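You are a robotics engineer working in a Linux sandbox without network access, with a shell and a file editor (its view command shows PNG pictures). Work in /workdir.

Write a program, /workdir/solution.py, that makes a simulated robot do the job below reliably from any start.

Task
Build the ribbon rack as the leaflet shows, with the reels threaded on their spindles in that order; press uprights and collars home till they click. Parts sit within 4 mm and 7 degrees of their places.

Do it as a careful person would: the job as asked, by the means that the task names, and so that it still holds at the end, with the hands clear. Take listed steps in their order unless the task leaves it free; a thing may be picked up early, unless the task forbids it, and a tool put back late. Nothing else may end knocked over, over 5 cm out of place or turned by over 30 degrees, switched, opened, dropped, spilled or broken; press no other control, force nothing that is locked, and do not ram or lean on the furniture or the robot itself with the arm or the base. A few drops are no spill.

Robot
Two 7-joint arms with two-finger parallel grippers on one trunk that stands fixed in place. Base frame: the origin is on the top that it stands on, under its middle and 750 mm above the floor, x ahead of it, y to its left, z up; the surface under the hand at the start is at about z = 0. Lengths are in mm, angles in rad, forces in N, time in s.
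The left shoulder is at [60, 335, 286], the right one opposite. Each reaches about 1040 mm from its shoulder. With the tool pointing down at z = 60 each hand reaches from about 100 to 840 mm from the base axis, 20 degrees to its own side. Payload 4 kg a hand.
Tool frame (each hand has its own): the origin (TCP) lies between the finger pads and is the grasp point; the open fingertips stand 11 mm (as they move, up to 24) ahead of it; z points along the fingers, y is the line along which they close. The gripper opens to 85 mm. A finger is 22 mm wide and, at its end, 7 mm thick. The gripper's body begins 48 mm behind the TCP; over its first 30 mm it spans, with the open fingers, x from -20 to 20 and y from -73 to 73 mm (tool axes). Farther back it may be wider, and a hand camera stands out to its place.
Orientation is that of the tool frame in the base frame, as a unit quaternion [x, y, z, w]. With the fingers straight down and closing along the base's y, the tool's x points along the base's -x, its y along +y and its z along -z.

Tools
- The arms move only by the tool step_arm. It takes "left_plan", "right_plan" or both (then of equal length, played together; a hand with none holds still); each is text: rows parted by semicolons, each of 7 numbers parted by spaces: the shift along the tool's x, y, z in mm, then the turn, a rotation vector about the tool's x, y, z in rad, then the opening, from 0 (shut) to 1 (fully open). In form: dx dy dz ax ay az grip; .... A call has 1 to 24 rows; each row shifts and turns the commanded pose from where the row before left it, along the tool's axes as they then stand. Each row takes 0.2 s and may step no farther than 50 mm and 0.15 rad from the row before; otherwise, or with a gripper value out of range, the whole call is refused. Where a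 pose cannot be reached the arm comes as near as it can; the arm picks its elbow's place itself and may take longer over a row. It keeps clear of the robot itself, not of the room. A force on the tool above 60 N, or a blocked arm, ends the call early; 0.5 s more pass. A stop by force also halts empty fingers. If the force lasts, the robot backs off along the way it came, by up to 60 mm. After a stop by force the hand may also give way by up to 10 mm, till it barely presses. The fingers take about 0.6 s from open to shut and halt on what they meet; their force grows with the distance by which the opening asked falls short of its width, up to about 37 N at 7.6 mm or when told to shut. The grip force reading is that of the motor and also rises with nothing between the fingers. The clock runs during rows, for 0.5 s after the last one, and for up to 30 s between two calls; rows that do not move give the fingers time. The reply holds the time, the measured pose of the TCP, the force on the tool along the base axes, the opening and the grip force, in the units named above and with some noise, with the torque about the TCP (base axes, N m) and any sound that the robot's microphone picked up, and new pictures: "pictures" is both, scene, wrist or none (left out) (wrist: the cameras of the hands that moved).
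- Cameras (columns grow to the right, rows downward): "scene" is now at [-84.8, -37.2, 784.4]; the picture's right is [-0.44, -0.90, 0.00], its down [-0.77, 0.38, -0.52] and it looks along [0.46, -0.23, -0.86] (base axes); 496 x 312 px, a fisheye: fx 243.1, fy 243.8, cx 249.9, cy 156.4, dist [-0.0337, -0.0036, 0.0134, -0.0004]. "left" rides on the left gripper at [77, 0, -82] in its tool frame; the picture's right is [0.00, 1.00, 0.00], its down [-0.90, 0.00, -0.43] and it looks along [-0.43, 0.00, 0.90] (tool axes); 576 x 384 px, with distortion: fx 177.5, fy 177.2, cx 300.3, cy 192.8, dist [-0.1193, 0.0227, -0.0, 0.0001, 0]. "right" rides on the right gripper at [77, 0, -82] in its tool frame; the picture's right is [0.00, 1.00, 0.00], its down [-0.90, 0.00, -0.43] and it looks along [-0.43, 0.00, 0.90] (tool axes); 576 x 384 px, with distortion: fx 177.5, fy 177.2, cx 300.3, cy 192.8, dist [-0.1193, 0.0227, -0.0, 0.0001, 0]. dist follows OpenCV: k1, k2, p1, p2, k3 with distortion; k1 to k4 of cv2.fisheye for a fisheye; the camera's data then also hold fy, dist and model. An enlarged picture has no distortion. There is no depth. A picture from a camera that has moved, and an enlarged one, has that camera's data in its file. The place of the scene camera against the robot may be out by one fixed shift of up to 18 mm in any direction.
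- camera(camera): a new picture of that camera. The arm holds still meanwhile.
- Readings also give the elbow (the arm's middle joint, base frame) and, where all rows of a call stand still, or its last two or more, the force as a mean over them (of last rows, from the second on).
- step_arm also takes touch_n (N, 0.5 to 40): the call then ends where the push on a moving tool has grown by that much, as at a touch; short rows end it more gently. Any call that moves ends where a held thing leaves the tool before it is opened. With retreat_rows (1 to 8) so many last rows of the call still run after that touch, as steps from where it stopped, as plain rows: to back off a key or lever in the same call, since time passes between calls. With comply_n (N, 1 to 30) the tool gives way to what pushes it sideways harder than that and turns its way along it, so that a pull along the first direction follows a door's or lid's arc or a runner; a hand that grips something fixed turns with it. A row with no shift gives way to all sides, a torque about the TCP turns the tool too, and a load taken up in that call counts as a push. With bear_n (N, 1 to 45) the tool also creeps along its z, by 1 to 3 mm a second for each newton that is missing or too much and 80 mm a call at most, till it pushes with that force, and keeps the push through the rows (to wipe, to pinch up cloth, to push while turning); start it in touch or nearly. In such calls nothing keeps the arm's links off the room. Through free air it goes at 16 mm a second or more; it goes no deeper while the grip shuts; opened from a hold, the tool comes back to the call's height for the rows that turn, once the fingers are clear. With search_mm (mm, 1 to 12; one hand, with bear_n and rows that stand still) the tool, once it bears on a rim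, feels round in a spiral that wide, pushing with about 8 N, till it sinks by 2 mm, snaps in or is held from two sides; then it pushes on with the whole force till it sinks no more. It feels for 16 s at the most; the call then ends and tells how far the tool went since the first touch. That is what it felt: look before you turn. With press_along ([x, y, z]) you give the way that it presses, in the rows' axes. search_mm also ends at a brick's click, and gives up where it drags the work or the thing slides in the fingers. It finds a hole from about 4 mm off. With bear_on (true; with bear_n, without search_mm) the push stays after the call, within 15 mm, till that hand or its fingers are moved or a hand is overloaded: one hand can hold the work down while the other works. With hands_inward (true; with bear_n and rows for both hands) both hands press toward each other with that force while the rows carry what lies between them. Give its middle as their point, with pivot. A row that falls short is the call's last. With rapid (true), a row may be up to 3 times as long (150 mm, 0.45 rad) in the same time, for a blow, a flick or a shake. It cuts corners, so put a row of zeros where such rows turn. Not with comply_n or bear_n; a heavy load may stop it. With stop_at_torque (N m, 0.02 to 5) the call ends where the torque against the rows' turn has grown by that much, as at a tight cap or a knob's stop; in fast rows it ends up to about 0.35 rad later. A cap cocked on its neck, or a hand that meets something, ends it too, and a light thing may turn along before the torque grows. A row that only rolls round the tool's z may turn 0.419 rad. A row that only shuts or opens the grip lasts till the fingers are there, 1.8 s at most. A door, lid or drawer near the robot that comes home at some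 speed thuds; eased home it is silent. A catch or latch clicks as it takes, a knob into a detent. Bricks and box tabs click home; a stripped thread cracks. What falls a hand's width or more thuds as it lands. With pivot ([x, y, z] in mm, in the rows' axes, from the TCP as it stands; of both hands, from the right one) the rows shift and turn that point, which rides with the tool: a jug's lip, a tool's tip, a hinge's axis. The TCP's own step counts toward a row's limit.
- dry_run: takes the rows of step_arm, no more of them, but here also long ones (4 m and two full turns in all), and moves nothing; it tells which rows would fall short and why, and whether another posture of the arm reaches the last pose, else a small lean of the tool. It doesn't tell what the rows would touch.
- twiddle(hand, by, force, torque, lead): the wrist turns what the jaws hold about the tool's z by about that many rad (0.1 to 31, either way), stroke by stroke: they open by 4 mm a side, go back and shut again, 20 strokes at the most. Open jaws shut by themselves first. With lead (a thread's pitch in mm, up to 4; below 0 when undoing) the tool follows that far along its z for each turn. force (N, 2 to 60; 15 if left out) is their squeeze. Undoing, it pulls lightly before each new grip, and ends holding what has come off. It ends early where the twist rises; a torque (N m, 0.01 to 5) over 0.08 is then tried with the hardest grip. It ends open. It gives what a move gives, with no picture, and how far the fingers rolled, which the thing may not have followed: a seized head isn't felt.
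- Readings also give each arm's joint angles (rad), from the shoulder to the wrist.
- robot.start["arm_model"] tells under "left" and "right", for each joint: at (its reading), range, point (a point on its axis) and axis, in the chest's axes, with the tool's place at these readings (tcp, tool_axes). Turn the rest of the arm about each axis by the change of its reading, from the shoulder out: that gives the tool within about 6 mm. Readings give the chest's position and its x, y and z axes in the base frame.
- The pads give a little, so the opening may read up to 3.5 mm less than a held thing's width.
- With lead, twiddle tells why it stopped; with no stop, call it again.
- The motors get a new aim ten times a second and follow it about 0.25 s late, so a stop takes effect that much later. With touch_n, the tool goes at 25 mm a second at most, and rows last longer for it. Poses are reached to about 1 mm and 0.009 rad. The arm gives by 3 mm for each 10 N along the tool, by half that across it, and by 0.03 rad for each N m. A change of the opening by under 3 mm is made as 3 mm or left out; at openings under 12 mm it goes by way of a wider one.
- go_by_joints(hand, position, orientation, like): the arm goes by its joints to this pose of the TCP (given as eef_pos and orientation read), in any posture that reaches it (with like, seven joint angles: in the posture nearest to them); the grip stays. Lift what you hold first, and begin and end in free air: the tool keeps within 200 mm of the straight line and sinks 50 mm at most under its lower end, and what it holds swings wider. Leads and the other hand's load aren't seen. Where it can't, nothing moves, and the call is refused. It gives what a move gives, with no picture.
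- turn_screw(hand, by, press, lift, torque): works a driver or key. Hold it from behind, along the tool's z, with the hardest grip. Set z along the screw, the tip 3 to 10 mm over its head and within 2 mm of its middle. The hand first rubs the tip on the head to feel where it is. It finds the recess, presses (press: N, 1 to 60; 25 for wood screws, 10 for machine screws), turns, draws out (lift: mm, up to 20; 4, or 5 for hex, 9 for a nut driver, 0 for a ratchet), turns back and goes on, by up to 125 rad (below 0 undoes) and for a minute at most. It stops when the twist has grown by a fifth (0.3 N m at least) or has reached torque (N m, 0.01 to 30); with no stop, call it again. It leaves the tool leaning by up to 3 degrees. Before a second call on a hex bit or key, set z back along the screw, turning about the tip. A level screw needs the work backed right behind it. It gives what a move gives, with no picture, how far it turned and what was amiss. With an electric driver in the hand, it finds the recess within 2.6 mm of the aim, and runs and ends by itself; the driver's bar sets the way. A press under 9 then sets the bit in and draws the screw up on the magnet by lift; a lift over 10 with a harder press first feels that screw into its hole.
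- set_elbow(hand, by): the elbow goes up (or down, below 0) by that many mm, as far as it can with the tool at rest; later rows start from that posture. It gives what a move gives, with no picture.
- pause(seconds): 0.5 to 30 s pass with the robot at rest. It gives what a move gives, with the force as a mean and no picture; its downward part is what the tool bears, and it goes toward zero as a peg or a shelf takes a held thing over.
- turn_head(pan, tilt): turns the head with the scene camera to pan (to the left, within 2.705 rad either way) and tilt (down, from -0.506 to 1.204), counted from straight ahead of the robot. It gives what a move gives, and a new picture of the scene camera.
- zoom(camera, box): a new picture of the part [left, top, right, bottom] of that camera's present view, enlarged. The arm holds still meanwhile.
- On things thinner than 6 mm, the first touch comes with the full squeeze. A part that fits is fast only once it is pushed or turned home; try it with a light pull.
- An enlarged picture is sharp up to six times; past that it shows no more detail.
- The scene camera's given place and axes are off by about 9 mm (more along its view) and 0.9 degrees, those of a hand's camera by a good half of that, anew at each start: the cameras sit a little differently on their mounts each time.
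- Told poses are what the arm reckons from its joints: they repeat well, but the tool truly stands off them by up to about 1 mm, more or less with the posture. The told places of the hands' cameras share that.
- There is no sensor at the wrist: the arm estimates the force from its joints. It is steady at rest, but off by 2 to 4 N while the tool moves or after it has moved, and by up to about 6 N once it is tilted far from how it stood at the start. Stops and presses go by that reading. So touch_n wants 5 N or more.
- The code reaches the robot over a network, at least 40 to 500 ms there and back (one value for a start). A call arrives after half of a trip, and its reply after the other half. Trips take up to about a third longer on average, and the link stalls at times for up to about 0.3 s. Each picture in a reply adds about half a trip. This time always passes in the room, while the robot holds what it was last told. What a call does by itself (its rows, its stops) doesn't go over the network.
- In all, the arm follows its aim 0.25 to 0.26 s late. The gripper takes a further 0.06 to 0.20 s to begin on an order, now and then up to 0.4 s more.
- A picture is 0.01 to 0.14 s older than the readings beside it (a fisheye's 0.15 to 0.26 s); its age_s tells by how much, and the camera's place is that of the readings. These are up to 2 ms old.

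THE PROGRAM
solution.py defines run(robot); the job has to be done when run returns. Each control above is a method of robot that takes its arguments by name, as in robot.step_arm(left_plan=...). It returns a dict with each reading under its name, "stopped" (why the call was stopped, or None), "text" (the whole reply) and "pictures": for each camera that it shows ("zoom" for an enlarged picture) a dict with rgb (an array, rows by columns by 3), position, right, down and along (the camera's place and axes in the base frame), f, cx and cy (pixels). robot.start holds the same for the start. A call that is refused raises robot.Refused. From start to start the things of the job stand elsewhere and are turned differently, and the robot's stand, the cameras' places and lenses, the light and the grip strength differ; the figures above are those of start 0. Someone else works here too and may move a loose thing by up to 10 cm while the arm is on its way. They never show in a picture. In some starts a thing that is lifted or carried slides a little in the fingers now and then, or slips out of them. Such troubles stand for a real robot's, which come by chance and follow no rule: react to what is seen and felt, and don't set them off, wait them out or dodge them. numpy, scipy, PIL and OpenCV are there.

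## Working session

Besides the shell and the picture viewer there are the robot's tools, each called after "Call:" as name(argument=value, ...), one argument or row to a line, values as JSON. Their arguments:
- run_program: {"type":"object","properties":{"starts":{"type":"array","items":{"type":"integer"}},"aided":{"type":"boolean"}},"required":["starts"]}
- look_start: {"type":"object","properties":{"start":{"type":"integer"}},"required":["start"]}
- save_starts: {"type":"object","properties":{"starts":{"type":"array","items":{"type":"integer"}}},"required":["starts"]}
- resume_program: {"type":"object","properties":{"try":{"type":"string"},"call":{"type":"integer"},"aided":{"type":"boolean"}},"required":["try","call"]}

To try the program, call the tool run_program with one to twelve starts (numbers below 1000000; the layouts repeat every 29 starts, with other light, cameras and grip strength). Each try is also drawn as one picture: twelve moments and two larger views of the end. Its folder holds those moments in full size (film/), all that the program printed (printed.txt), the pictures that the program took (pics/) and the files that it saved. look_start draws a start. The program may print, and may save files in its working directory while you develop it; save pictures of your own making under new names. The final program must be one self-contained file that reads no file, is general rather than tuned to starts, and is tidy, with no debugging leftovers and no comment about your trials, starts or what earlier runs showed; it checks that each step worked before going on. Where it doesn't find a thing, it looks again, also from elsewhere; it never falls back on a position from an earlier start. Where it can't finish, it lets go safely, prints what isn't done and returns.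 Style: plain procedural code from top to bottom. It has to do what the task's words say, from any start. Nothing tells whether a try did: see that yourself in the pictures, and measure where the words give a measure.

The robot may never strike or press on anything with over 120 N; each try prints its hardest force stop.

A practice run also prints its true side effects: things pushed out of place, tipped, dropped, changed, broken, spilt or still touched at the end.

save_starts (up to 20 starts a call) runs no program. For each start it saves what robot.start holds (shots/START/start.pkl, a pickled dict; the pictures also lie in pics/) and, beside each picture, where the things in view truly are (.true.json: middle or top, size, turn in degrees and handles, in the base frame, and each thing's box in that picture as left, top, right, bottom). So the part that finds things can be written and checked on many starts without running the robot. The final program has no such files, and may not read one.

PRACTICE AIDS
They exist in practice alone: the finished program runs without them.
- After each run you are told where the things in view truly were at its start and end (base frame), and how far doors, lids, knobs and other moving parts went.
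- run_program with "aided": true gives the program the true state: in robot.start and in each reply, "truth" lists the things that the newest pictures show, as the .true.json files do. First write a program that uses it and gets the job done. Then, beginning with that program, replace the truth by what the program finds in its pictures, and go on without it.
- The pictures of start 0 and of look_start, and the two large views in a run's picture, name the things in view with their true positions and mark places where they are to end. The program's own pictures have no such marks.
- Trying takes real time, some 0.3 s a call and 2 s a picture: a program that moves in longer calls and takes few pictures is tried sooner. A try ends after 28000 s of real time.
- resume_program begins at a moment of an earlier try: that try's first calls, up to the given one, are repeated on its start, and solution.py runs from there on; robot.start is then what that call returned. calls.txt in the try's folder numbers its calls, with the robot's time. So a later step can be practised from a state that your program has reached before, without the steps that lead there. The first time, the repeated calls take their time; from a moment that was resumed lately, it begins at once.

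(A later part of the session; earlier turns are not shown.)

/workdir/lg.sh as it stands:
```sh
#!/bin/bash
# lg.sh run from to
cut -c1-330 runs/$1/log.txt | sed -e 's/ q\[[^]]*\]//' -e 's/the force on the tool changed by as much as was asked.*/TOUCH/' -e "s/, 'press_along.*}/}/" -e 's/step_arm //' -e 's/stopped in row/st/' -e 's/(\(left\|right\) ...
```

Call:
run_program(
  starts=[11,13,10,6],
)

```text
start 11: the program ran to its end; ended at 168 s after 92 calls; force stops 0; side effects: none; picture: runs/016_start11/film.png
truly, at the start (base frame, mm): ribbon rack base middle [380.0, -51.0, 12.0], turned 143.0 degrees; reel spindle middle [601.0, -400.0, 14.0], turned -141.0 degrees; narrow ribbon reel middle [173.0, 116.0, 18.0], turned 135.0 degrees; narrow ribbon reel middle [338.0, 312.0, 10.0], turned 48.0 degrees; narrow ribbon reel middle [294.0, 116.0, 18.0], turned 135.0 degrees; narrow ribbon reel middle [112.0, 177.0, 18.0], turned 135.0 degrees; narrow ribbon reel middle [294.0, 238.0, 18.0], turned 135.0 degrees; reel spindle middle [491.0, -166.0, 84.0], turned 135.0 degrees; wide ribbon reel middle [202.0, -18.0, 13.0], turned -42.0 degrees; wide ribbon reel middle [173.0, 238.0, 21.0], turned 135.0 degrees; wide ribbon reel middle [502.0, 77.0, 13.0], turned 101.0 degrees; wide ribbon reel middle [233.0, 177.0, 21.0], turned 135.0 degrees; guide bar middle [679.0, -113.0, 24.0], turned 135.0 degrees; rack upright middle [628.0, -298.0, 69.0], turned 135.0 degrees; rack upright middle [585.0, -256.0, 69.0], turned 135.0 degrees; spindle collar middle [755.0, -204.0, 13.0], turned 167.0 degrees
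truly, at the end (base frame, mm): ribbon rack base middle [380.0, -52.0, 12.0], turned 143.0 degrees; reel spindle middle [601.0, -400.0, 14.0], turned -141.0 degrees; narrow ribbon reel middle [173.0, 116.0, 18.0], turned 135.0 degrees; narrow ribbon reel middle [338.0, 312.0, 10.0], turned 48.0 degrees; narrow ribbon reel middle [294.0, 116.0, 18.0], turned 135.0 degrees; narrow ribbon reel middle [112.0, 177.0, 18.0], turned 135.0 degrees; narrow ribbon reel middle [294.0, 238.0, 18.0], turned 135.0 degrees; reel spindle middle [491.0, -166.0, 84.0], turned 135.0 degrees; wide ribbon reel middle [202.0, -18.0, 13.0], turned -42.0 degrees; wide ribbon reel middle [173.0, 238.0, 21.0], turned 135.0 degrees; wide ribbon reel middle [502.0, 77.0, 13.0], turned 101.0 degrees; wide ribbon reel middle [233.0, 177.0, 21.0], turned 135.0 degrees; guide bar middle [679.0, -113.0, 24.0], turned 135.0 degrees; rack upright middle [530.0, -198.0, 31.0], turned 43.0 degrees; rack upright middle [327.0, -13.0, 72.0], turned 143.0 degrees; spindle collar middle [755.0, -204.0, 13.0], turned 167.0 degrees
the upright 2 slipped out
cpu 10

start 13: the program ran to its end; ended at 177 s after 110 calls; force stops 0; side effects: none; picture: runs/016_start13/film.png
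truly, at the start (base frame, mm): ribbon rack base middle [524.0, -63.0, 12.0], turned 91.0 degrees; reel spindle middle [626.0, -377.0, 19.0], turned 35.0 degrees; narrow ribbon reel middle [398.0, 207.0, 15.0], turned 1.0 degrees; narrow ribbon reel middle [626.0, 296.0, 18.0], turned 90.0 degrees; narrow ribbon reel middle [540.0, 124.0, 18.0], turned 90.0 degrees; narrow ribbon reel middle [388.0, 291.0, 10.0], turned -169.0 degrees; narrow ribbon reel middle [708.0, 269.0, 10.0], turned -75.0 degrees; reel spindle middle [480.0, -215.0, 84.0], turned 90.0 degrees; wide ribbon reel middle [388.0, 119.0, 16.0], turned -48.0 degrees; wide ribbon reel middle [540.0, 296.0, 21.0], turned 90.0 degrees; wide ribbon reel middle [619.0, 92.0, 21.0], turned -67.0 degrees; wide ribbon reel middle [538.0, 222.0, 21.0], turned -158.0 degrees; guide bar middle [608.0, -447.0, 12.0], turned -10.0 degrees; rack upright middle [483.0, -405.0, 69.0], turned 90.0 degrees; rack upright middle [483.0, -345.0, 69.0], turned 90.0 degrees; spindle collar middle [613.0, -296.0, 13.0], turned -115.0 degrees
truly, at the end (base frame, mm): ribbon rack base middle [524.0, -63.0, 12.0], turned 91.0 degrees; reel spindle middle [626.0, -377.0, 19.0], turned 35.0 degrees; narrow ribbon reel middle [398.0, 207.0, 15.0], turned 1.0 degrees; narrow ribbon reel middle [626.0, 296.0, 18.0], turned 90.0 degrees; narrow ribbon reel middle [540.0, 124.0, 18.0], turned 90.0 degrees; narrow ribbon reel middle [388.0, 291.0, 10.0], turned -169.0 degrees; narrow ribbon reel middle [708.0, 269.0, 10.0], turned -75.0 degrees; reel spindle middle [480.0, -215.0, 84.0], turned 90.0 degrees; wide ribbon reel middle [388.0, 119.0, 16.0], turned -48.0 degrees; wide ribbon reel middle [540.0, 296.0, 21.0], turned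 90.0 degrees; wide ribbon reel middle [619.0, 92.0, 21.0], turned -67.0 degrees; wide ribbon reel middle [538.0, 222.0, 21.0], turned -158.0 degrees; guide bar middle [608.0, -447.0, 12.0], turned -10.0 degrees; rack upright middle [525.0, -129.0, 72.0], turned 92.0 degrees; rack upright middle [521.0, 3.0, 72.0], turned 91.0 degrees; spindle collar middle [613.0, -296.0, 13.0], turned -115.0 degrees
cpu 11

start 10: the program ran to its end; ended at 234 s after 109 calls; force stops 0; side effects: none; picture: runs/016_start10/film.png
truly, at the start (base frame, mm): ribbon rack base middle [532.0, -56.0, 12.0], turned 86.0 degrees; reel spindle middle [480.0, -275.0, 84.0], turned 90.0 degrees; narrow ribbon reel middle [619.0, 292.0, 18.0], turned 114.0 degrees; narrow ribbon reel middle [700.0, 290.0, 10.0], turned -101.0 degrees; narrow ribbon reel middle [477.0, 121.0, 18.0], turned 90.0 degrees; narrow ribbon reel middle [454.0, 296.0, 18.0], turned 90.0 degrees; narrow ribbon reel middle [626.0, 210.0, 18.0], turned 90.0 degrees; reel spindle middle [500.0, -213.0, 30.0], turned 70.0 degrees; wide ribbon reel middle [373.0, 271.0, 13.0], turned -113.0 degrees; wide ribbon reel middle [540.0, 296.0, 21.0], turned 90.0 degrees; wide ribbon reel middle [704.0, -74.0, 13.0], turned 56.0 degrees; wide ribbon reel middle [472.0, 214.0, 21.0], turned 19.0 degrees; guide bar middle [644.0, -395.0, 13.0], turned -66.0 degrees; rack upright middle [483.0, -405.0, 69.0], turned 90.0 degrees; rack upright middle [483.0, -345.0, 69.0], turned 90.0 degrees; spindle collar middle [697.0, -372.0, 5.0], turned 174.0 degrees
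truly, at the end (base frame, mm): ribbon rack base middle [531.0, -57.0, 12.0], turned 85.0 degrees; reel spindle middle [480.0, -275.0, 84.0], turned 90.0 degrees; narrow ribbon reel middle [619.0, 292.0, 18.0], turned 114.0 degrees; narrow ribbon reel middle [700.0, 290.0, 10.0], turned -101.0 degrees; narrow ribbon reel middle [477.0, 121.0, 18.0], turned 90.0 degrees; narrow ribbon reel middle [454.0, 296.0, 18.0], turned 90.0 degrees; narrow ribbon reel middle [626.0, 210.0, 18.0], turned 90.0 degrees; reel spindle middle [500.0, -213.0, 30.0], turned 70.0 degrees; wide ribbon reel middle [373.0, 271.0, 13.0], turned -113.0 degrees; wide ribbon reel middle [540.0, 296.0, 21.0], turned 90.0 degrees; wide ribbon reel middle [704.0, -74.0, 13.0], turned 56.0 degrees; wide ribbon reel middle [472.0, 214.0, 21.0], turned 19.0 degrees; guide bar middle [644.0, -395.0, 13.0], turned -66.0 degrees; rack upright middle [525.0, -123.0, 72.0], turned 85.0 degrees; rack upright middle [535.0, 9.0, 72.0], turned 85.0 degrees; spindle collar middle [697.0, -372.0, 5.0], turned 174.0 degrees
cpu 11

start 6: the program ran to its end; ended at 193 s after 95 calls; force stops 0; side effects: none; picture: runs/016_start6/film.png
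truly, at the start (base frame, mm): ribbon rack base middle [504.0, -143.0, 12.0], turned 9.0 degrees; reel spindle middle [694.0, -426.0, 15.0], turned 20.0 degrees; narrow ribbon reel middle [427.0, 119.0, 18.0], turned -77.0 degrees; narrow ribbon reel middle [664.0, 215.0, 18.0], turned -145.0 degrees; narrow ribbon reel middle [540.0, 24.0, 18.0], turned 90.0 degrees; narrow ribbon reel middle [454.0, 196.0, 18.0], turned 90.0 degrees; narrow ribbon reel middle [661.0, 106.0, 18.0], turned -75.0 degrees; reel spindle middle [480.0, -315.0, 84.0], turned 90.0 degrees; wide ribbon reel middle [430.0, 14.0, 21.0], turned -129.0 degrees; wide ribbon reel middle [540.0, 196.0, 21.0], turned 90.0 degrees; wide ribbon reel middle [705.0, -96.0, 13.0], turned -43.0 degrees; wide ribbon reel middle [540.0, 110.0, 21.0], turned 90.0 degrees; guide bar middle [650.0, -410.0, 24.0], turned 90.0 degrees; rack upright middle [483.0, -505.0, 69.0], turned 90.0 degrees; rack upright middle [483.0, -445.0, 69.0], turned 90.0 degrees; spindle collar middle [609.0, -422.0, 13.0], turned -117.0 degrees
truly, at the end (base frame, mm): ribbon rack base middle [505.0, -143.0, 12.0], turned 8.0 degrees; reel spindle middle [694.0, -426.0, 15.0], turned 20.0 degrees; narrow ribbon reel middle [427.0, 119.0, 18.0], turned -77.0 degrees; narrow ribbon reel middle [664.0, 215.0, 18.0], turned -145.0 degrees; narrow ribbon reel middle [540.0, 24.0, 18.0], turned 90.0 degrees; narrow ribbon reel middle [454.0, 196.0, 18.0], turned 90.0 degrees; narrow ribbon reel middle [661.0, 106.0, 18.0], turned -75.0 degrees; reel spindle middle [480.0, -315.0, 84.0], turned 90.0 degrees; wide ribbon reel middle [430.0, 14.0, 21.0], turned -129.0 degrees; wide ribbon reel middle [540.0, 196.0, 21.0], turned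 90.0 degrees; wide ribbon reel middle [705.0, -96.0, 13.0], turned -43.0 degrees; wide ribbon reel middle [540.0, 110.0, 21.0], turned 90.0 degrees; guide bar middle [650.0, -410.0, 24.0], turned 90.0 degrees; rack upright middle [439.0, -152.0, 72.0], turned 8.0 degrees; rack upright middle [570.0, -133.0, 72.0], turned 8.0 degrees; spindle collar middle [609.0, -422.0, 13.0], turned -117.0 degrees
cpu 10
```

```bash
cd /workdir; ls -l --time-style=full-iso runs/016*/log.txt | cut -c30-; sed -i 's/runs\/$1\*/runs\/$1/' lg.sh; ./lg.sh 016_start11 50 76; grep -h -A1 "leaves\|left the\|slipp" runs/016_start11/log.txt | cut -c1-420 | head -4
```

```text
7 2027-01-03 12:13:14.436488186 +0000 runs/016_start10/log.txt
0 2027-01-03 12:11:47.638365817 +0000 runs/016_start11/log.txt
6 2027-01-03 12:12:07.611409409 +0000 runs/016_start13/log.txt
4 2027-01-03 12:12:09.850520856 +0000 runs/016_start6/log.txt
[50 t99.7] fit 4 k8 c50 held upright 1 0.81 d[-0.1  0.6 -0.2] r[ 0.4 -0.3  0. ] at [328.  -11.5  45.1]
[51 t99.7] fit 5 k9 c51 rest base 0.97 d[-0.5 -0.9  0.1] r[ 0. -0. -0.] at [379.5 -51.7   0.1]
  52 right 1r  t100.9 p[317.1, -27.1, 112.0] e[ 0.4 -0.7 -0.5] F[-0.4, 0.1, -0.2] w12.0 
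  53 right 1r  t101.8 p[317.4, -26.7, 112.0] e[ 0.7 -0.3 -0.5] F[-0.2, 0.2, -0.3] w12.0 
  54 right 8r {'touch_n': 6} t103.6 p[316.6, -27.3, 102.9] e[-0.1 -0.9 12.4] F[-0.1, 0.5, 0.5] w12.0 st 6 : TOUCH
  55 right 5r {'touch_n': 11} t105.2 p[316.7, -26.5, 92.4] e[-0.  -0.1  1.9] F[-0.5, 0.1, 3.1] w12.0 
  56 right 3r  t106.3 p[316.3, -26.1, 91.1] e[-0.4  0.3  4.6] F[-2.3, 0.0, 10.2] w12.0 heard: snap
  57 right 1r  t107.1 p[316.3, -26.9, 91.0] e[-0.4 -0.5 -0.1] F[0.0, 1.5, -1.2] w12.0 
  58 right 3r  t108.5 p[316.1, -27.0, 92.1] e[-0.6 -0.6  1. ] F[0.4, 0.1, 0.0] w16.8 
  59 right 2r  t109.5 p[316.3, -26.8, 114.0] e[-0.4 -0.4  0.9] F[-0.1, -0.7, -0.4] w17.1 
[59 t109.5] grip case 10 upright 2 right pitch 0 z 66 cpu 0.1
  60 right 3r  t110.9 p[316.4, -26.7, 113.8] e[-0.3 -0.3  0.7] F[-0.1, -0.9, -0.4] w24.1 
  61 right 23r  t116.2 p[614.6, -312.5, 158.6] e[ 0.3 -0.4  1.1] F[0.2, -0.4, 0.6] w24.1 
  62 right 1r  t117.0 p[614.0, -312.8, 157.5] e[-0.3 -0.7  0. ] F[-0.4, -0.3, 0.1] w24.1 
[63 t117.0] fit 6 k11 c63 rest upright 2 0.92 d[1.  1.  0.5] r[ 0.  -0.  -0.2] at [ 627.8 -298.3   21.9]
  64 right 2r  t118.2 p[614.8, -311.0, 122.9] e[-0.4  0.1 -0. ] F[-0.4, -0.2, 1.2] w24.1 
  65 right 12r {'touch_n': 6.0} t121.2 p[615.1, -311.2, 88.3] e[-0.  -0.1  0.4] F[0.6, -0.5, 1.7] w24.1 
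  66 right 3r  t122.6 p[615.2, -311.4, 88.3] e[ 0.1 -0.3  0.4] F[0.8, -0.4, 1.7] w12.0 
  67 right 6r  t124.3 p[614.9, -310.9, 118.4] e[-0.2  0.2  0.5] F[0.3, -0.8, -0.1] w12.0 
  68 right 14r  t127.4 p[530.7, -221.7, 267.0] e[ 21.6 -22.5  -0.9] F[0.0, -1.2, -0.4] w0.0 heard: thud st 13 : the held thing left the tool; the commanded pose is now the measured one
[68 t127.4] TROUBLE the upright 2 slipped out
  69 right 3r  t129.5 p[530.4, -221.7, 266.6] e[-0.3  0.  -0.4] F[-0.3, -0.8, -0.3] w85.1 
  70 right 13r  t132.8 p[606.7, -238.9, 307.6] e[-0.2  0.6  0. ] F[-0.2, 0.0, 1.5] w85.1 
  71 right 12r  t136.0 p[677.5, -256.2, 345.2] e[ 0.2 -0.3  0.2] F[-0.5, -0.1, 1.4] w85.1 
  74 right 8r  t138.4 p[535.6, -115.0, 343.8] e[-0.1 -0.4 -1.2] F[0.8, 0.5, 0.3] w85.1 
  75 right 1r  t139.2 p[535.9, -113.6, 345.4] e[0.2 1.  0.4] F[0.2, 0.2, 0.5] w85.1 
  68 step_arm right 14r  t127.4 p[530.7, -221.7, 267.0] e[ 21.6 -22.5  -0.9] F[0.0, -1.2, -0.4] w0.0 q[-0.1  0.5 -0.5  1.4  0.2  1.3  0.4] heard: thud stopped in row 13 (right hand): the held thing left the tool; the commanded pose is now the measured one
[68 t127.4] TROUBLE the upright 2 slipped out
  69 step_arm right 3r  t129.5 p[530.4, -221.7, 266.6] e[-0.3  0.  -0.4] F[-0.3, -0.8, -0.3] w85.1 q[-0.1  0.5 -0.5  1.4  0.2  1.3  0.4] 
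```

View /workdir/runs/016_start11/film.png

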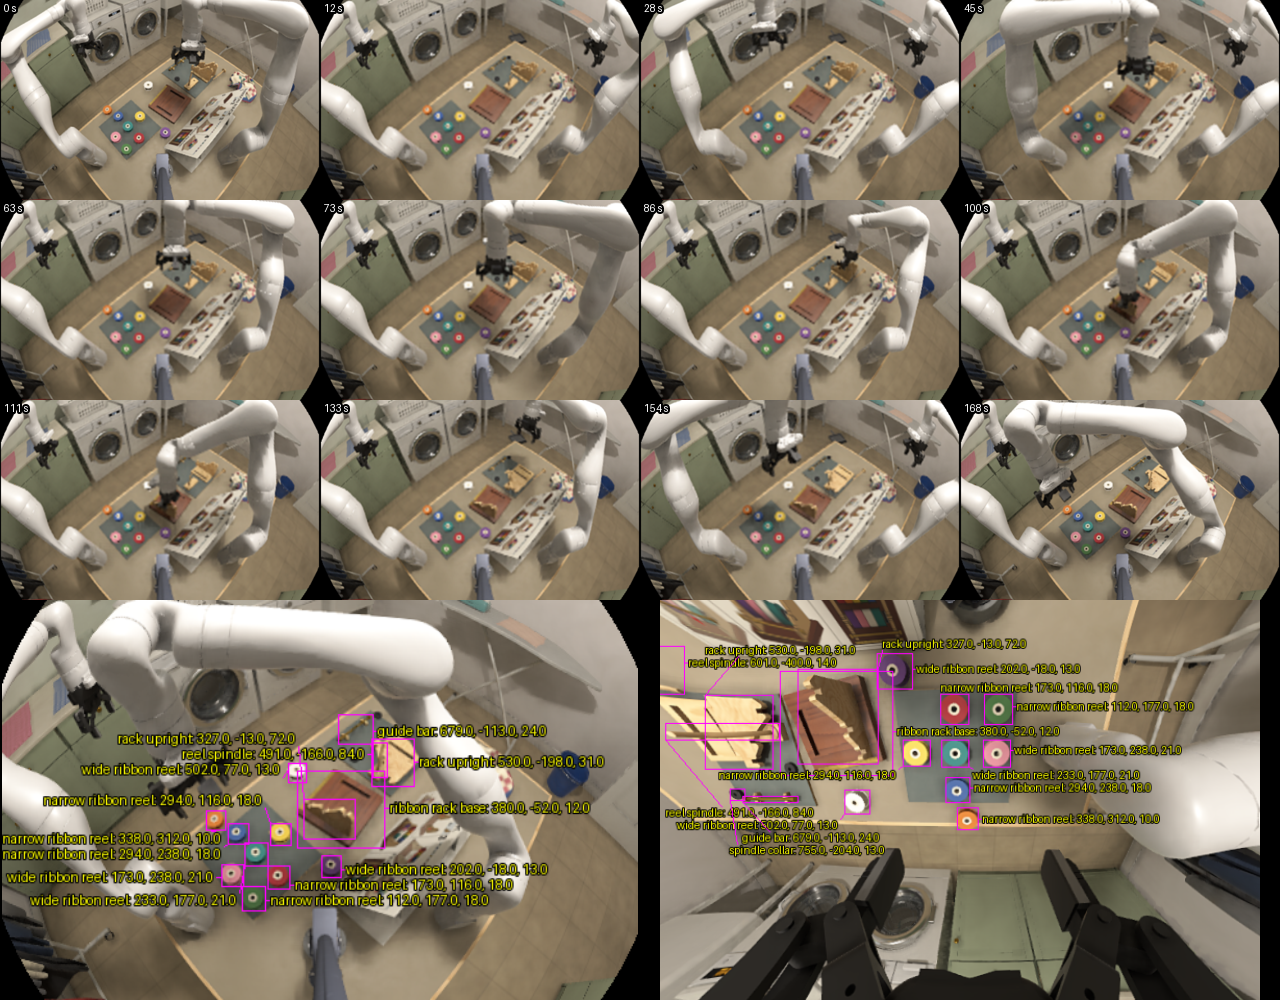

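```bash
cd /workdir/src; wc -l *.py; cat a_shapes.py
```

```text
  318 a_shapes.py
  229 b_motion.py
  230 c_vision.py
   71 d_look.py
  113 da_survey.py
  120 e_handle.py
  148 f_steps.py
   42 g_main.py
   73 z_dev.py
 1344 total
"""Builds the ribbon rack of the leaflet.

Every part has a model (convex pieces and edges). The hand cameras find the parts, the models are fitted
to the pictures, and grips and paths are chosen so that hand and arm keep clear of all that is known.
Lengths are in mm. Poses are 4 x 4 matrices in the base frame. Round parts have their axis along z.
"""
from functools import lru_cache

import cv2
import numpy as np
from scipy.optimize import least_squares, linear_sum_assignment
from scipy.spatial import ConvexHull
from scipy.spatial.transform import Rotation

# The leaflet. Rack axes: x to the right as seen from the brass rule, y to the back, z up.
UPPER_REELS = ('red', 'orange', 'yellow', 'green', 'blue')      # from the flange on, which lies to the left
LOWER_REELS = ('purple', 'pink', 'white', 'teal')
ROLLS = {'upper roll': UPPER_REELS, 'lower roll': LOWER_REELS}
BASE_TOP, SLOT_X, SLOT_Y = 24.0, 65.8, 3.15
UPPER_NOTCH, LOWER_NOTCH, BAR_NOTCH = (51.0, 94.8), (-11.7, 44.8), (-58.5, 25.8)    # (y, z) of the axes
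FLANGE_LOW, FLANGE_HIGH, SHOULDER, SPINDLE_TIP = 16.0, 21.0, 123.3, 149.0           # along the spindle

# The parts tray: two slots with the uprights, and a stand with a hole for each spindle.
MAT_TOP, HOLDER_TOP, STAND_TOP = 8.0, 21.0, 25.0
HOLDER_SLOTS = ((-35.0, 57.0), (-95.0, 57.0))
STAND_HOLES = ((35.0, 60.0), (95.0, 60.0))

UPRIGHT_OUTLINE = (
    (-75, 0), (-75, 34.3), (-71.8, 39.2), (-66.3, 39.2), (-63.2, 34.3), (-63.2, 21.8), (-53.8, 21.8),
    (-53.8, 34.3), (-50.3, 39.2), (-45.3, 39.2), (-24.6, 58), (-19.4, 58), (-16.3, 53), (-16.3, 40.8),
    (-7.1, 40.8), (-7.1, 53), (-3.7, 58), (1.3, 58), (38.2, 108), (43.1, 108), (46.3, 103), (46.3, 90.8),
    (55.6, 90.8), (55.6, 103), (58.9, 108), (63.9, 108), (75, 93.4), (75, 0), (53.1, 0), (53.1, -12),
    (-46.9, -12), (-46.9, 0))

WORK_AREA = np.array(((20.0, -680.0), (820.0, 680.0)))
SPARE_OPENING, RELEASE_OPENING, LIFT, HIGH = 12.0, 5.0, 30.0, 345.0
GOOD_FIT = 0.65     # the share of a part's edges that a picture has to bear out

X, Y, Z = np.eye(3)
STATE = {}      # the robot, its last reply and its arm model
HANDS = {}      # for each hand: commanded pose, opening, held part, camera correction
PARTS = {}      # for each part found: name, shape, pose


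class Trouble(Exception):
    """A step did not work out."""


# ---------------------------------------------------------------- poses

def turn(vector):
    return cv2.Rodrigues(np.array(vector, float))[0]


def turn_of(matrix):
    return Rotation.from_matrix(matrix).as_rotvec()


def pose(place=(0, 0, 0), axes=None):
    result = np.eye(4)
    result[:3, 3] = place
    if axes is not None:
        result[:3, :3] = axes
    return result


def spun(axis, degrees):
    return pose(axes=turn(np.radians(degrees) * np.asarray(axis)))


def inverse(frame):
    return pose(-frame[:3, 3] @ frame[:3, :3], frame[:3, :3].T)


def placed(frame, points):
    return np.asarray(points, float) @ frame[:3, :3].T + frame[:3, 3]


def shifted(frame, by):
    return pose(by) @ frame


def unit(vector):
    return vector / (np.linalg.norm(vector, axis=-1, keepdims=True) + 1e-12)


def angle_between(a, b):
    return np.degrees(np.arccos(np.clip(unit(a) @ unit(b), -1, 1)))


def pointed(frame, axis):
    """The frame, turned the shortest way till its z lies along axis."""
    about = np.cross(frame[:3, 2], unit(axis))
    angle = np.arctan2(np.linalg.norm(about), frame[:3, 2] @ unit(axis))
    return pose(frame[:3, 3], turn(angle * unit(about + 1e-9 * frame[:3, 0])) @ frame[:3, :3])


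def gap(a, b):
    """Distance and angle (degrees) between two poses."""
    return np.linalg.norm(a[:3, 3] - b[:3, 3]), np.degrees(np.linalg.norm(turn_of(a[:3, :3].T @ b[:3, :3])))


def yaw_of(frame):
    return np.degrees(np.arctan2(frame[1, 0], frame[0, 0]))


def downward(yaw, pitch=0, roll=0):
    """Fingers down; at yaw 0 the camera is on the robot's side, and pitch swings the fingers towards it."""
    return spun(Z, yaw) @ spun(Y, 180 + pitch) @ spun(X, roll)


# ---------------------------------------------------------------- shapes

def block(x0, x1, y0, y1, z0, z1):
    return np.array([(x, y, z) for x in (x0, x1) for y in (y0, y1) for z in (z0, z1)], float)


def slab(outline, half):
    return np.array([(x, y, z) for x in (-half, half) for y, z in outline], float)


def ring(radius, z, count, middle=(0, 0)):
    """Edge samples of a circle: rows of place and direction."""
    t = np.arange(count) * 2 * np.pi / count
    return np.c_[middle[0] + radius * np.cos(t), middle[1] + radius * np.sin(t), z + 0 * t, -np.sin(t), np.cos(t), 0 * t]


def drum(radius, z0, z1):
    return np.vstack([ring(radius, z, 16)[:, :3] for z in (z0, z1)])


def line(a, b, spacing=5.0, margin=1.5):
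    """Edge samples of a straight edge."""
    a, b = np.array(a, float), np.array(b, float)
    length = np.linalg.norm(b - a)
    count = max(1, round((length - 2 * margin) / spacing))
    along = margin + (np.arange(count) + 0.5) * (length - 2 * margin) / count
    return np.c_[a + along[:, None] * unit(b - a), np.tile(unit(b - a), (count, 1))]


def rectangle(x0, x1, y0, y1, z, spacing=5.0, margin=1.5):
    corners = ((x0, y0, z), (x1, y0, z), (x1, y1, z), (x0, y1, z))
    return np.vstack([line(corners[i - 1], corners[i], spacing, margin) for i in range(4)])


def skin_of(corners, spacing):
    """Points spread over the surface of a convex piece."""
    points = []
    for a, b, c in corners[ConvexHull(corners).simplices]:
        n = int(max(np.linalg.norm(b - a), np.linalg.norm(c - a), np.linalg.norm(c - b)) / spacing * 1.5) + 1
        points += [a + (b - a) * i / n + (c - a) * j / n for i in range(n + 1) for j in range(n + 1 - i)]
    points = np.vstack([corners, points])
    return points[np.unique(np.round(points / spacing), axis=0, return_index=True)[1]]


def make_shape(pieces, edges=(), rods=(), spacing=5.0):
    """A shape: convex pieces as planes, points on its skin, sharp edges, and rods (radius, z0, z1) with outlines."""
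    faces = [np.unique(np.round(ConvexHull(piece).equations, 5), axis=0) for piece in pieces]
    most = max(len(f) for f in faces)
    corners = np.vstack(pieces)
    return {'planes': np.array([np.vstack([f, np.repeat(f[:1], most - len(f), 0)]) for f in faces]),
            'skin': np.vstack([skin_of(piece, spacing) for piece in pieces]) if spacing else corners,
            'edges': np.vstack([np.zeros((0, 6)), *edges]), 'rods': rods, 'pieces': pieces,
            'low': corners.min(0), 'high': corners.max(0)}


def turned_shape(rods, rings):
    return make_shape([drum(*rod) for rod in rods], [ring(*r) for r in rings], rods)


def reel_width(colour):
    return 20.0 if colour in UPPER_REELS else 25.0


def reel_seat(colour):
    """Where a reel belongs along its spindle."""
    reels = UPPER_REELS if colour in UPPER_REELS else LOWER_REELS
    return pose((0, 0, FLANGE_HIGH + (reels.index(colour) + 0.5) * reel_width(colour)))


def upright_seats():
    return [pose((x, 0, BASE_TOP)) for x in (-SLOT_X, SLOT_X)]


def stand_seats():
    return [pose((*hole, STAND_TOP - FLANGE_LOW)) for hole in STAND_HOLES]


def notch_seat(notch, middle):
    """Where a rod belongs in the rack: its axis points to the right, and this far along it is the rack's middle."""
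    return pose((-middle, notch[0], BASE_TOP + notch[1])) @ spun(Y, 90)


@lru_cache(maxsize=None)
def shape_of(kind):
    if kind == 'base':
        slots = [rectangle(x - 6.6, x + 6.6, SLOT_Y - 50.5, SLOT_Y + 50.5, BASE_TOP, 4) for x in (-SLOT_X, SLOT_X)]
        rule = line((-80, -76.8, BASE_TOP + 0.3), (80, -76.8, BASE_TOP + 0.3), 6)
        return make_shape([block(-92, 92, -88.2, 88.2, 0, BASE_TOP)],
                          [rectangle(-91.9, 91.9, -88.2, 88.2, BASE_TOP, 6, 8), *slots, rule], spacing=0)
    if kind == 'upright':
        o = UPRIGHT_OUTLINE
        pieces = [o[0:5] + ((-63.2, 0),), ((-63.2, 0), o[5], o[6], (-53.8, 0)),
                  ((-53.8, 0), *o[7:10], (-45.3, 0)), ((-45.3, 0), *o[9:13], (-16.3, 0)),
                  ((-16.3, 0), o[13], o[14], (-7.1, 0)), ((-7.1, 0), *o[15:18], (1.3, 0)),
                  ((1.3, 0), *o[17:21], (46.3, 0)), ((46.3, 0), o[21], o[22], (55.6, 0)),
                  ((55.6, 0), *o[23:28]), o[28:]]
        edges = [line((x, *o[i - 1]), (x, *o[i]), 5, 1) for x in (-6, 6) for i in range(len(o))]
        edges += [line((-6, *corner), (6, *corner), 2.5, 1) for corner in o[:28]]
        return make_shape([slab(piece, 6) for piece in pieces], edges, spacing=6)
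    if kind == 'tray':
        cradles = [piece for x in (-50, 50) for piece in (block(x - 5, x + 5, -125, -95, 0, 20),
                                                          block(x - 5, x + 5, -120, -114.5, 0, 29),
                                                          block(x - 5, x + 5, -105.5, -100, 0, 29))]
        return make_shape([block(-125, 125, -140, 140, 0, MAT_TOP), block(15, 115, 40, 80, 0, STAND_TOP),
                           block(-117, -13, -5, 125, 0, HOLDER_TOP), *cradles],
                          [rectangle(-125, 125, -140, 140, MAT_TOP, 10), rectangle(15, 115, 40, 80, STAND_TOP, 4),
                           *[ring(4.3, STAND_TOP, 14, hole) for hole in STAND_HOLES]], spacing=0)
    if kind == 'mat':
        return make_shape([block(-125, 125, -125, 125, 0, MAT_TOP)], [rectangle(-125, 125, -125, 125, MAT_TOP, 8)], spacing=0)
    if kind == 'leaflet':
        sides = [line((x, 0, 2), (x, 148, 262), 10) for x in (-211, 211)]
        return make_shape([slab(((-1, 0), (148, 262), (156, 262), (186, 0)), 211)],
                          [line((-211, 0, 2), (211, 0, 2), 10), *sides], spacing=0)
    if kind == 'spindle':
        return turned_shape(((4, 0, FLANGE_LOW), (16, FLANGE_LOW, FLANGE_HIGH), (5, FLANGE_HIGH, SHOULDER),
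                             (4, SHOULDER, SPINDLE_TIP)),
                            ((3.5, 0, 14), (15.4, FLANGE_LOW, 32), (15.4, FLANGE_HIGH, 32),
                             (4, SPINDLE_TIP - 0.7, 18), (3.3, SPINDLE_TIP, 14)))
    if kind == 'bar':
        return turned_shape(((7.6, -84, -75), (4, -75, 75), (7.6, 75, 84)),
                            [(7.3, z, 20) for z in (-84, -75, 75, 84)])
    if kind == 'collar':
        return turned_shape(((15.85, -5, 5),), [(r, z, n) for z in (-5, 5) for r, n in ((15.8, 36), (4.9, 16))])
    if kind == 'rack':
        return joined_shape([('base', pose())] + [('upright', seat) for seat in upright_seats()])
    if kind in ROLLS:
        return joined_shape([('spindle', pose()), ('collar', pose((0, 0, SHOULDER + 5)))],
                            [(colour, reel_seat(colour)) for colour in ROLLS[kind]])
    half = reel_width(kind) / 2
    return make_shape([drum(27.2, -half, half)], [ring(r, z, n) for z in (-half, half) for r, n in ((27, 48), (11, 24), (5.9, 16))])


def joined_shape(members, loose=()):
    """One shape out of several (kind, pose), none of them turned. Loose ones have too much play to go by their edges."""
    shapes = [(shape_of(kind), frame) for kind, frame in members]
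    return make_shape([placed(frame, piece) for kind, frame in (*members, *loose) for piece in shape_of(kind)['pieces']],
                      [shape['edges'] + np.r_[frame[:3, 3], 0, 0, 0] for shape, frame in shapes],
                      [(r, z0 + frame[2, 3], z1 + frame[2, 3]) for shape, frame in shapes for r, z0, z1 in shape['rods']],
                      spacing=6)


def fingertip(opening):
    """How far the fingertips stand ahead of the TCP."""
    return np.sqrt(57.5 ** 2 - (opening / 2 - 5.7) ** 2) - 33.5


@lru_cache(maxsize=None)
def hand_shape(opening):
    tip, half = fingertip(opening), opening / 2
    swing = np.arcsin(37 / 57.5) - np.arcsin((half - 5.7) / 57.5) - 0.12
    crank_y, crank_z = 30.6 + 31.7 * np.cos(swing), 31.7 * np.sin(swing) - 89
    pieces = []
    for side in ((1, 1, 1), (1, -1, 1)):
        pieces += [block(-11, 11, half, half + 7.5, tip - 38, tip) * side,
                   slab(((half + 7, tip - 6), (half + 12, tip - 6), (half + 14.5, tip - 13), (half + 14.5, tip - 40),
                         (half + 7, tip - 40)), 10) * side,
                   slab(((half + 1, tip - 38), (half + 14.5, tip - 38), (half + 29, tip - 45), (half + 33, tip - 51),
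                         (crank_y + 7, crank_z), (crank_y + 2, crank_z - 7), (30, -98), (7, -86)), 19.5) * side]
    camera = np.array([(x, y, z) for y in (-14, 14) for x, z in ((64, -91), (85, -81), (99, -110), (76, -121))], float)
    pieces += [block(-20, 20, -24, 24, -98, -48), drum(38, -200, -96), camera, block(30, 72, -8, 8, -130, -105),
               block(30, 79, -47, 47, -182, -129), block(-55, -30, -14, 14, -127, -81)]
    return make_shape(pieces, spacing=6)


def new_part(name, kind, frame, on=None):
    return {'name': name, 'kind': kind, 'shape': shape_of(kind), 'pose': frame, 'on': on}


def add_part(name, kind, frame, on=None):
    PARTS[name] = new_part(name, kind, frame, on)
    return PARTS[name]


def move_part(part, frame):
    """Gives the part a new pose, and takes along what sits in it."""
    for other in PARTS.values():
        if other['on'] is part:
            move_part(other, frame @ inverse(part['pose']) @ other['pose'])
    part['pose'] = frame


def grip_width(part):
    return {'upright': 12.0, 'spindle': 10.0, 'bar': 8.0, 'collar': 31.5}.get(part['kind'], 54.0)


def distance_to(part, points, reach=25.0):
    """Least distance from the points to the part, as far as reach; below zero inside it."""
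    shape = part['shape']
    local = placed(inverse(part['pose']), points)
    local = local[((local > shape['low'] - reach) & (local < shape['high'] + reach)).all(1)]
    if not len(local):
        return reach
    planes = shape['planes']
    return min(reach, (planes[..., :3] @ local.T + planes[..., 3:]).max(1).min())


def hidden_by(shape, frame, points, eye, grow):
    """Which of the points the shape, grown by so much, hides from the eye."""
    planes, local = shape['planes'], inverse(frame)
    near = planes[..., :3] @ placed(local, points).T + planes[..., 3:] - grow
    far = planes[..., :3] @ placed(local, eye)[:, None] + planes[..., 3:] - grow
    cross = near / np.where(np.abs(near - far) < 1e-9, 1e-9, near - far)
    enter = np.where(near > 0, np.where(far > 0, 2, cross), 0).max(1)
    leave = np.where((far > 0) & (near <= 0), cross, 1).min(1)
    return (enter < leave).any(0)
```

```bash
cd /workdir/src; cat b_motion.py
```

```text
# ---------------------------------------------------------------- the arms

def reading(hand, what):
    return np.array(STATE['reply'][f'{hand}_{what}'], float)


def tool_pose(hand):
    return pose(reading(hand, 'eef_pos'), Rotation.from_quat(reading(hand, 'orientation')).as_matrix())


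def other_hand(hand):
    return 'left' if hand == 'right' else 'right'


def arm_at(hand, joints):
    """Tool pose, Jacobian and the joints' places for these joint angles."""
    model = STATE['arms'][hand]
    axes, shift, points, lines = np.eye(3), STATE['chest'], np.empty((7, 3)), np.empty((7, 3))
    for i, angle in enumerate(joints - model['at']):
        points[i], lines[i] = axes @ model['point'][i] + shift, axes @ model['axis'][i]
        axes = axes @ turn(model['axis'][i] * angle)
        shift = points[i] - axes @ model['point'][i]
    tool = pose(axes @ model['tcp'] + shift, axes @ model['tool_axes'].T)
    return tool, np.vstack([np.cross(lines, tool[:3, 3] - points).T, 300 * lines.T]), points


def follow(hand, joints, path):
    """The joint angles at the end of the path, taking least steps as the arm does; None where it would fall short."""
    low, high = STATE['arms'][hand]['range'].T
    spare = np.array([0.1, 0.1, 0.1, 0.2, 0.1, 0.05, 0.08])
    low, high = np.minimum(low + spare, joints - 0.01), np.maximum(high - spare, joints + 0.01)
    for goal in path:
        for _ in range(8):
            tool, jacobian, points = arm_at(hand, joints)
            error = np.r_[goal[:3, 3] - tool[:3, 3], 300 * cv2.Rodrigues(goal[:3, :3] @ tool[:3, :3].T)[0].ravel()]
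            if np.linalg.norm(error) < 3:
                break
            step = jacobian.T @ np.linalg.solve(jacobian @ jacobian.T + 4 * np.eye(6), error)
            joints = joints + step * min(1, 0.2 / np.abs(step).max())
        else:
            return None
        if (joints < low).any() or (joints > high).any() or not links_clear(hand, points):
            return None
    return joints


def links_clear(hand, points):
    """Whether upper arm, forearm and wrist keep off the table, the tall things and the trunk."""
    t = np.linspace(0, 1, 8)[:, None]
    links = np.vstack([points[a] + t * (points[b] - points[a]) for a, b in ((2, 3), (3, 5), (5, 6))])
    if links[:, 2].min() < 110 or np.hypot(links[:, 0] + 40, links[:, 1]).min() < 170:
        return False
    low = links[links[:, 2] < 340]
    return not len(low) or all(distance_to(part, low, 70) > 58 for part in PARTS.values()
                               if part['shape']['high'][2] > 100 and 'hand' not in part)


def between(start, goal, step=20.0, degrees=6.0, round_turns=0):
    """Poses from start (left out) to goal on a straight line; round_turns adds whole turns about the tool's z."""
    swung = pointed(start, goal[:3, 2])
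    swing = turn_of(swung[:3, :3] @ start[:3, :3].T)
    roll = np.radians(yaw_of(inverse(swung) @ goal)) + 2 * np.pi * round_turns
    way = goal[:3, 3] - start[:3, 3]
    count = int(max(np.linalg.norm(way) / step, np.degrees(np.hypot(roll, np.linalg.norm(swing))) / degrees)) + 1
    return [pose(start[:3, 3] + way * t, turn(swing * t) @ start[:3, :3] @ turn(roll * t * Z))
            for t in np.arange(1, count + 1) / count]


def clearance(path, opening, load=None, ignore=(), enough=25.0):
    """Least distance of the hand, and of a load (shape, pose in the tool), to the table and the parts on a path.

    Fingertips have to come close to what they pick from, so room above the table and the mats counts fourfold.
    """
    skin = hand_shape(round(opening))['skin']
    if load is not None:
        skin = np.vstack([skin, placed(load[1], load[0]['skin'])])
    path = np.array(path)
    points = (skin @ path[:, :3, :3].transpose(0, 2, 1) + path[:, None, :3, 3]).reshape(-1, 3)
    least = min(enough, 4 * points[:, 2].min())
    for part in PARTS.values():
        if least > 0 and part['name'] not in ignore and 'hand' not in part:
            corners = outline_of(part)
            close = points[points[:, 2] < corners[:, 2].max() + least]
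            close = close[((close[:, :2] > corners[:, :2].min(0) - least) & (close[:, :2] < corners[:, :2].max(0) + least)).all(1)]
            least = min(least, distance_to(part, close, least) * (4 if part['kind'] in ('mat', 'tray') else 1))
    return least


def load_of(hand):
    part = HANDS[hand]['held']
    return None if part is None else (part['shape'], part['in_hand'])


def grips(hand, part):
    return abs(reading(hand, 'gripper_width') + 1.5 - grip_width(part)) < 4.5


def take_reply(reply):
    STATE['reply'] = reply
    for hand, state in HANDS.items():
        if state['held'] is not None:
            state['held']['pose'] = tool_pose(hand) @ state['held']['in_hand']
    if any(line.startswith('heard') and ('snap' in line or 'click' in line) for line in reply['text'].splitlines()):
        STATE['clicks'] += 1
    return reply['stopped']


def play(hand, path, **options):
    """Runs the poses as rows. Returns why it was stopped, or None."""
    state = HANDS[hand]
    size = -(-len(path) // -(-len(path) // 24))
    for first in range(0, len(path), size):
        start, rows = state['aim'], []
        for frame in path[first:first + size]:
            step = move_between(state['aim'], frame).reshape(2, 3) @ state['axes']
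            rows.append(' '.join(f'{v:.5f}' for v in (*step.ravel(), state['grip'])))
            state['aim'], state['axes'] = frame, state['axes'] @ turn(step[1])
        stopped = take_reply(STATE['robot'].step_arm(**{f'{hand}_plan': ';'.join(rows)}, **options))
        if stopped and 'touch_n' in options:
            way = unit(state['aim'][:3, 3] - start[:3, 3])
            state['aim'] = shifted(state['aim'], way * (way @ (reading(hand, 'eef_pos') - state['aim'][:3, 3])))
        elif stopped or 'out of reach' in STATE['reply']['text']:
            state['aim'], state['axes'], stopped = tool_pose(hand), tool_pose(hand)[:3, :3], stopped or 'out of reach'
        part = state['held']
        if part is not None and state['grip'] == 0 and not grips(hand, part):
            state['held'] = None
            del PARTS[part['name']]
            raise Trouble(f"the {part['name']} slipped out")
        if stopped:
            return stopped
    return None


def wait(hand, rows=1):
    play(hand, [HANDS[hand]['aim']] * rows)


def set_opening(hand, opening):
    HANDS[hand]['grip'] = min(1.0, opening / 85)
    wait(hand, 3)
    return float(reading(hand, 'gripper_width'))


def go_straight(hand, goal, step=20.0):
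    stopped = play(hand, between(HANDS[hand]['aim'], goal, step))
    if stopped:
        raise Trouble(f'the {hand} hand was stopped: {stopped}')


def rise(hand, by):
    """Goes straight up, as far as it can."""
    if by > 1:
        play(hand, between(HANDS[hand]['aim'], shifted(HANDS[hand]['aim'], by * Z)))


def go_exactly(hand, goal):
    """Goes straight to the goal, and makes up for what the arm falls short by."""
    go_straight(hand, goal)
    if gap(tool_pose(hand), goal)[0] > 0.7:
        HANDS[hand]['aim'] = tool_pose(hand)
        go_straight(hand, goal)


def feel_to(hand, goal, force=6.0, step=3.0):
    """Goes straight to the goal, or till the tool touches. Returns how much of the way is left."""
    way = unit(goal[:3, 3] - HANDS[hand]['aim'][:3, 3])
    step = max(step, min(10.0, gap(HANDS[hand]['aim'], goal)[0] / 23))
    play(hand, between(HANDS[hand]['aim'], goal, step), touch_n=force)
    return way @ (goal[:3, 3] - reading(hand, 'eef_pos'))


def route(hand, joints, start, goal, opening, load):
    """A low free path up, across and down from start to goal, and the joint angles there; or None."""
    at_ends = clearance([start, goal], opening, load)
    lowest = max(start[2, 3], goal[2, 3])
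    for round_turns in (0, 1, -1):
        if len(between(start, goal, 1e3, 10, round_turns)) > 35:
            continue
        for height in [None, *np.arange(lowest, max(lowest, 380) + 1, 25)]:
            first, second = (frame if height is None else shifted(frame, (height - frame[2, 3]) * Z) for frame in (start, goal))
            across = between(first, second, 28, 7.5, round_turns)
            if all(clearance(across[i::4], opening, load) > min(15, at_ends - 0.5) for i in range(min(4, len(across)))):
                path = [*between(start, first), *across, *between(second, goal)]
                path = [frame for before, frame in zip([start] + path, path) if max(gap(before, frame)) > 1e-3] or [goal]
                arrival = follow(hand, joints, path)
                if arrival is not None and clearance(path, opening, load) > min(5, at_ends - 1):
                    return path, arrival
                if arrival is None and (height is not None and height > lowest + 60):
                    break
    return None


def opening_now(hand):
    state = HANDS[hand]
    return float(reading(hand, 'gripper_width')) if state['held'] is not None else 85 * state['grip']


def travel(hand, goal):
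    """Goes to the goal through free air. Returns False, without moving, where there is no way."""
    state = HANDS[hand]
    found = route(hand, reading(hand, 'joint angles'), state['aim'], goal, opening_now(hand), load_of(hand))
    if found is None:
        return False
    stopped = play(hand, found[0])
    if stopped:
        raise Trouble(f'the {hand} hand was stopped: {stopped}')
    if gap(tool_pose(hand), goal)[0] > 1.2 or gap(tool_pose(hand), goal)[1] > 0.5:
        state['aim'] = tool_pose(hand)
        go_straight(hand, goal)
    return True




def park(hand):
    """Takes the hand aside, and gives the arm its usual posture again: elbow up and a little out."""
    state, side = HANDS[hand], 1 if hand == 'left' else -1
    goal = shifted(downward(side * 90), (440, side * 560, HIGH))
    if gap(state['aim'], goal)[0] < 5:
        return
    if not travel(hand, goal) and not travel(hand, pointed(pose(goal[:3, 3], state['aim'][:3, :3]), -Z)):
        rise(hand, HIGH - state['aim'][2, 3])
    stopped = take_reply(STATE['robot'].go_by_joints(
        hand=hand, position=goal[:3, 3].tolist(), orientation=Rotation.from_matrix(goal[:3, :3]).as_quat().tolist(),
        like=[-1.15, 0.5, -0.85, 1.4, 0.38, 1.48, 1.75]))
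    state['aim'] = tool_pose(hand) if stopped else goal
    state['axes'] = state['aim'][:3, :3]
    if stopped:
        raise Trouble(f'the {hand} arm was stopped: {stopped}')
```

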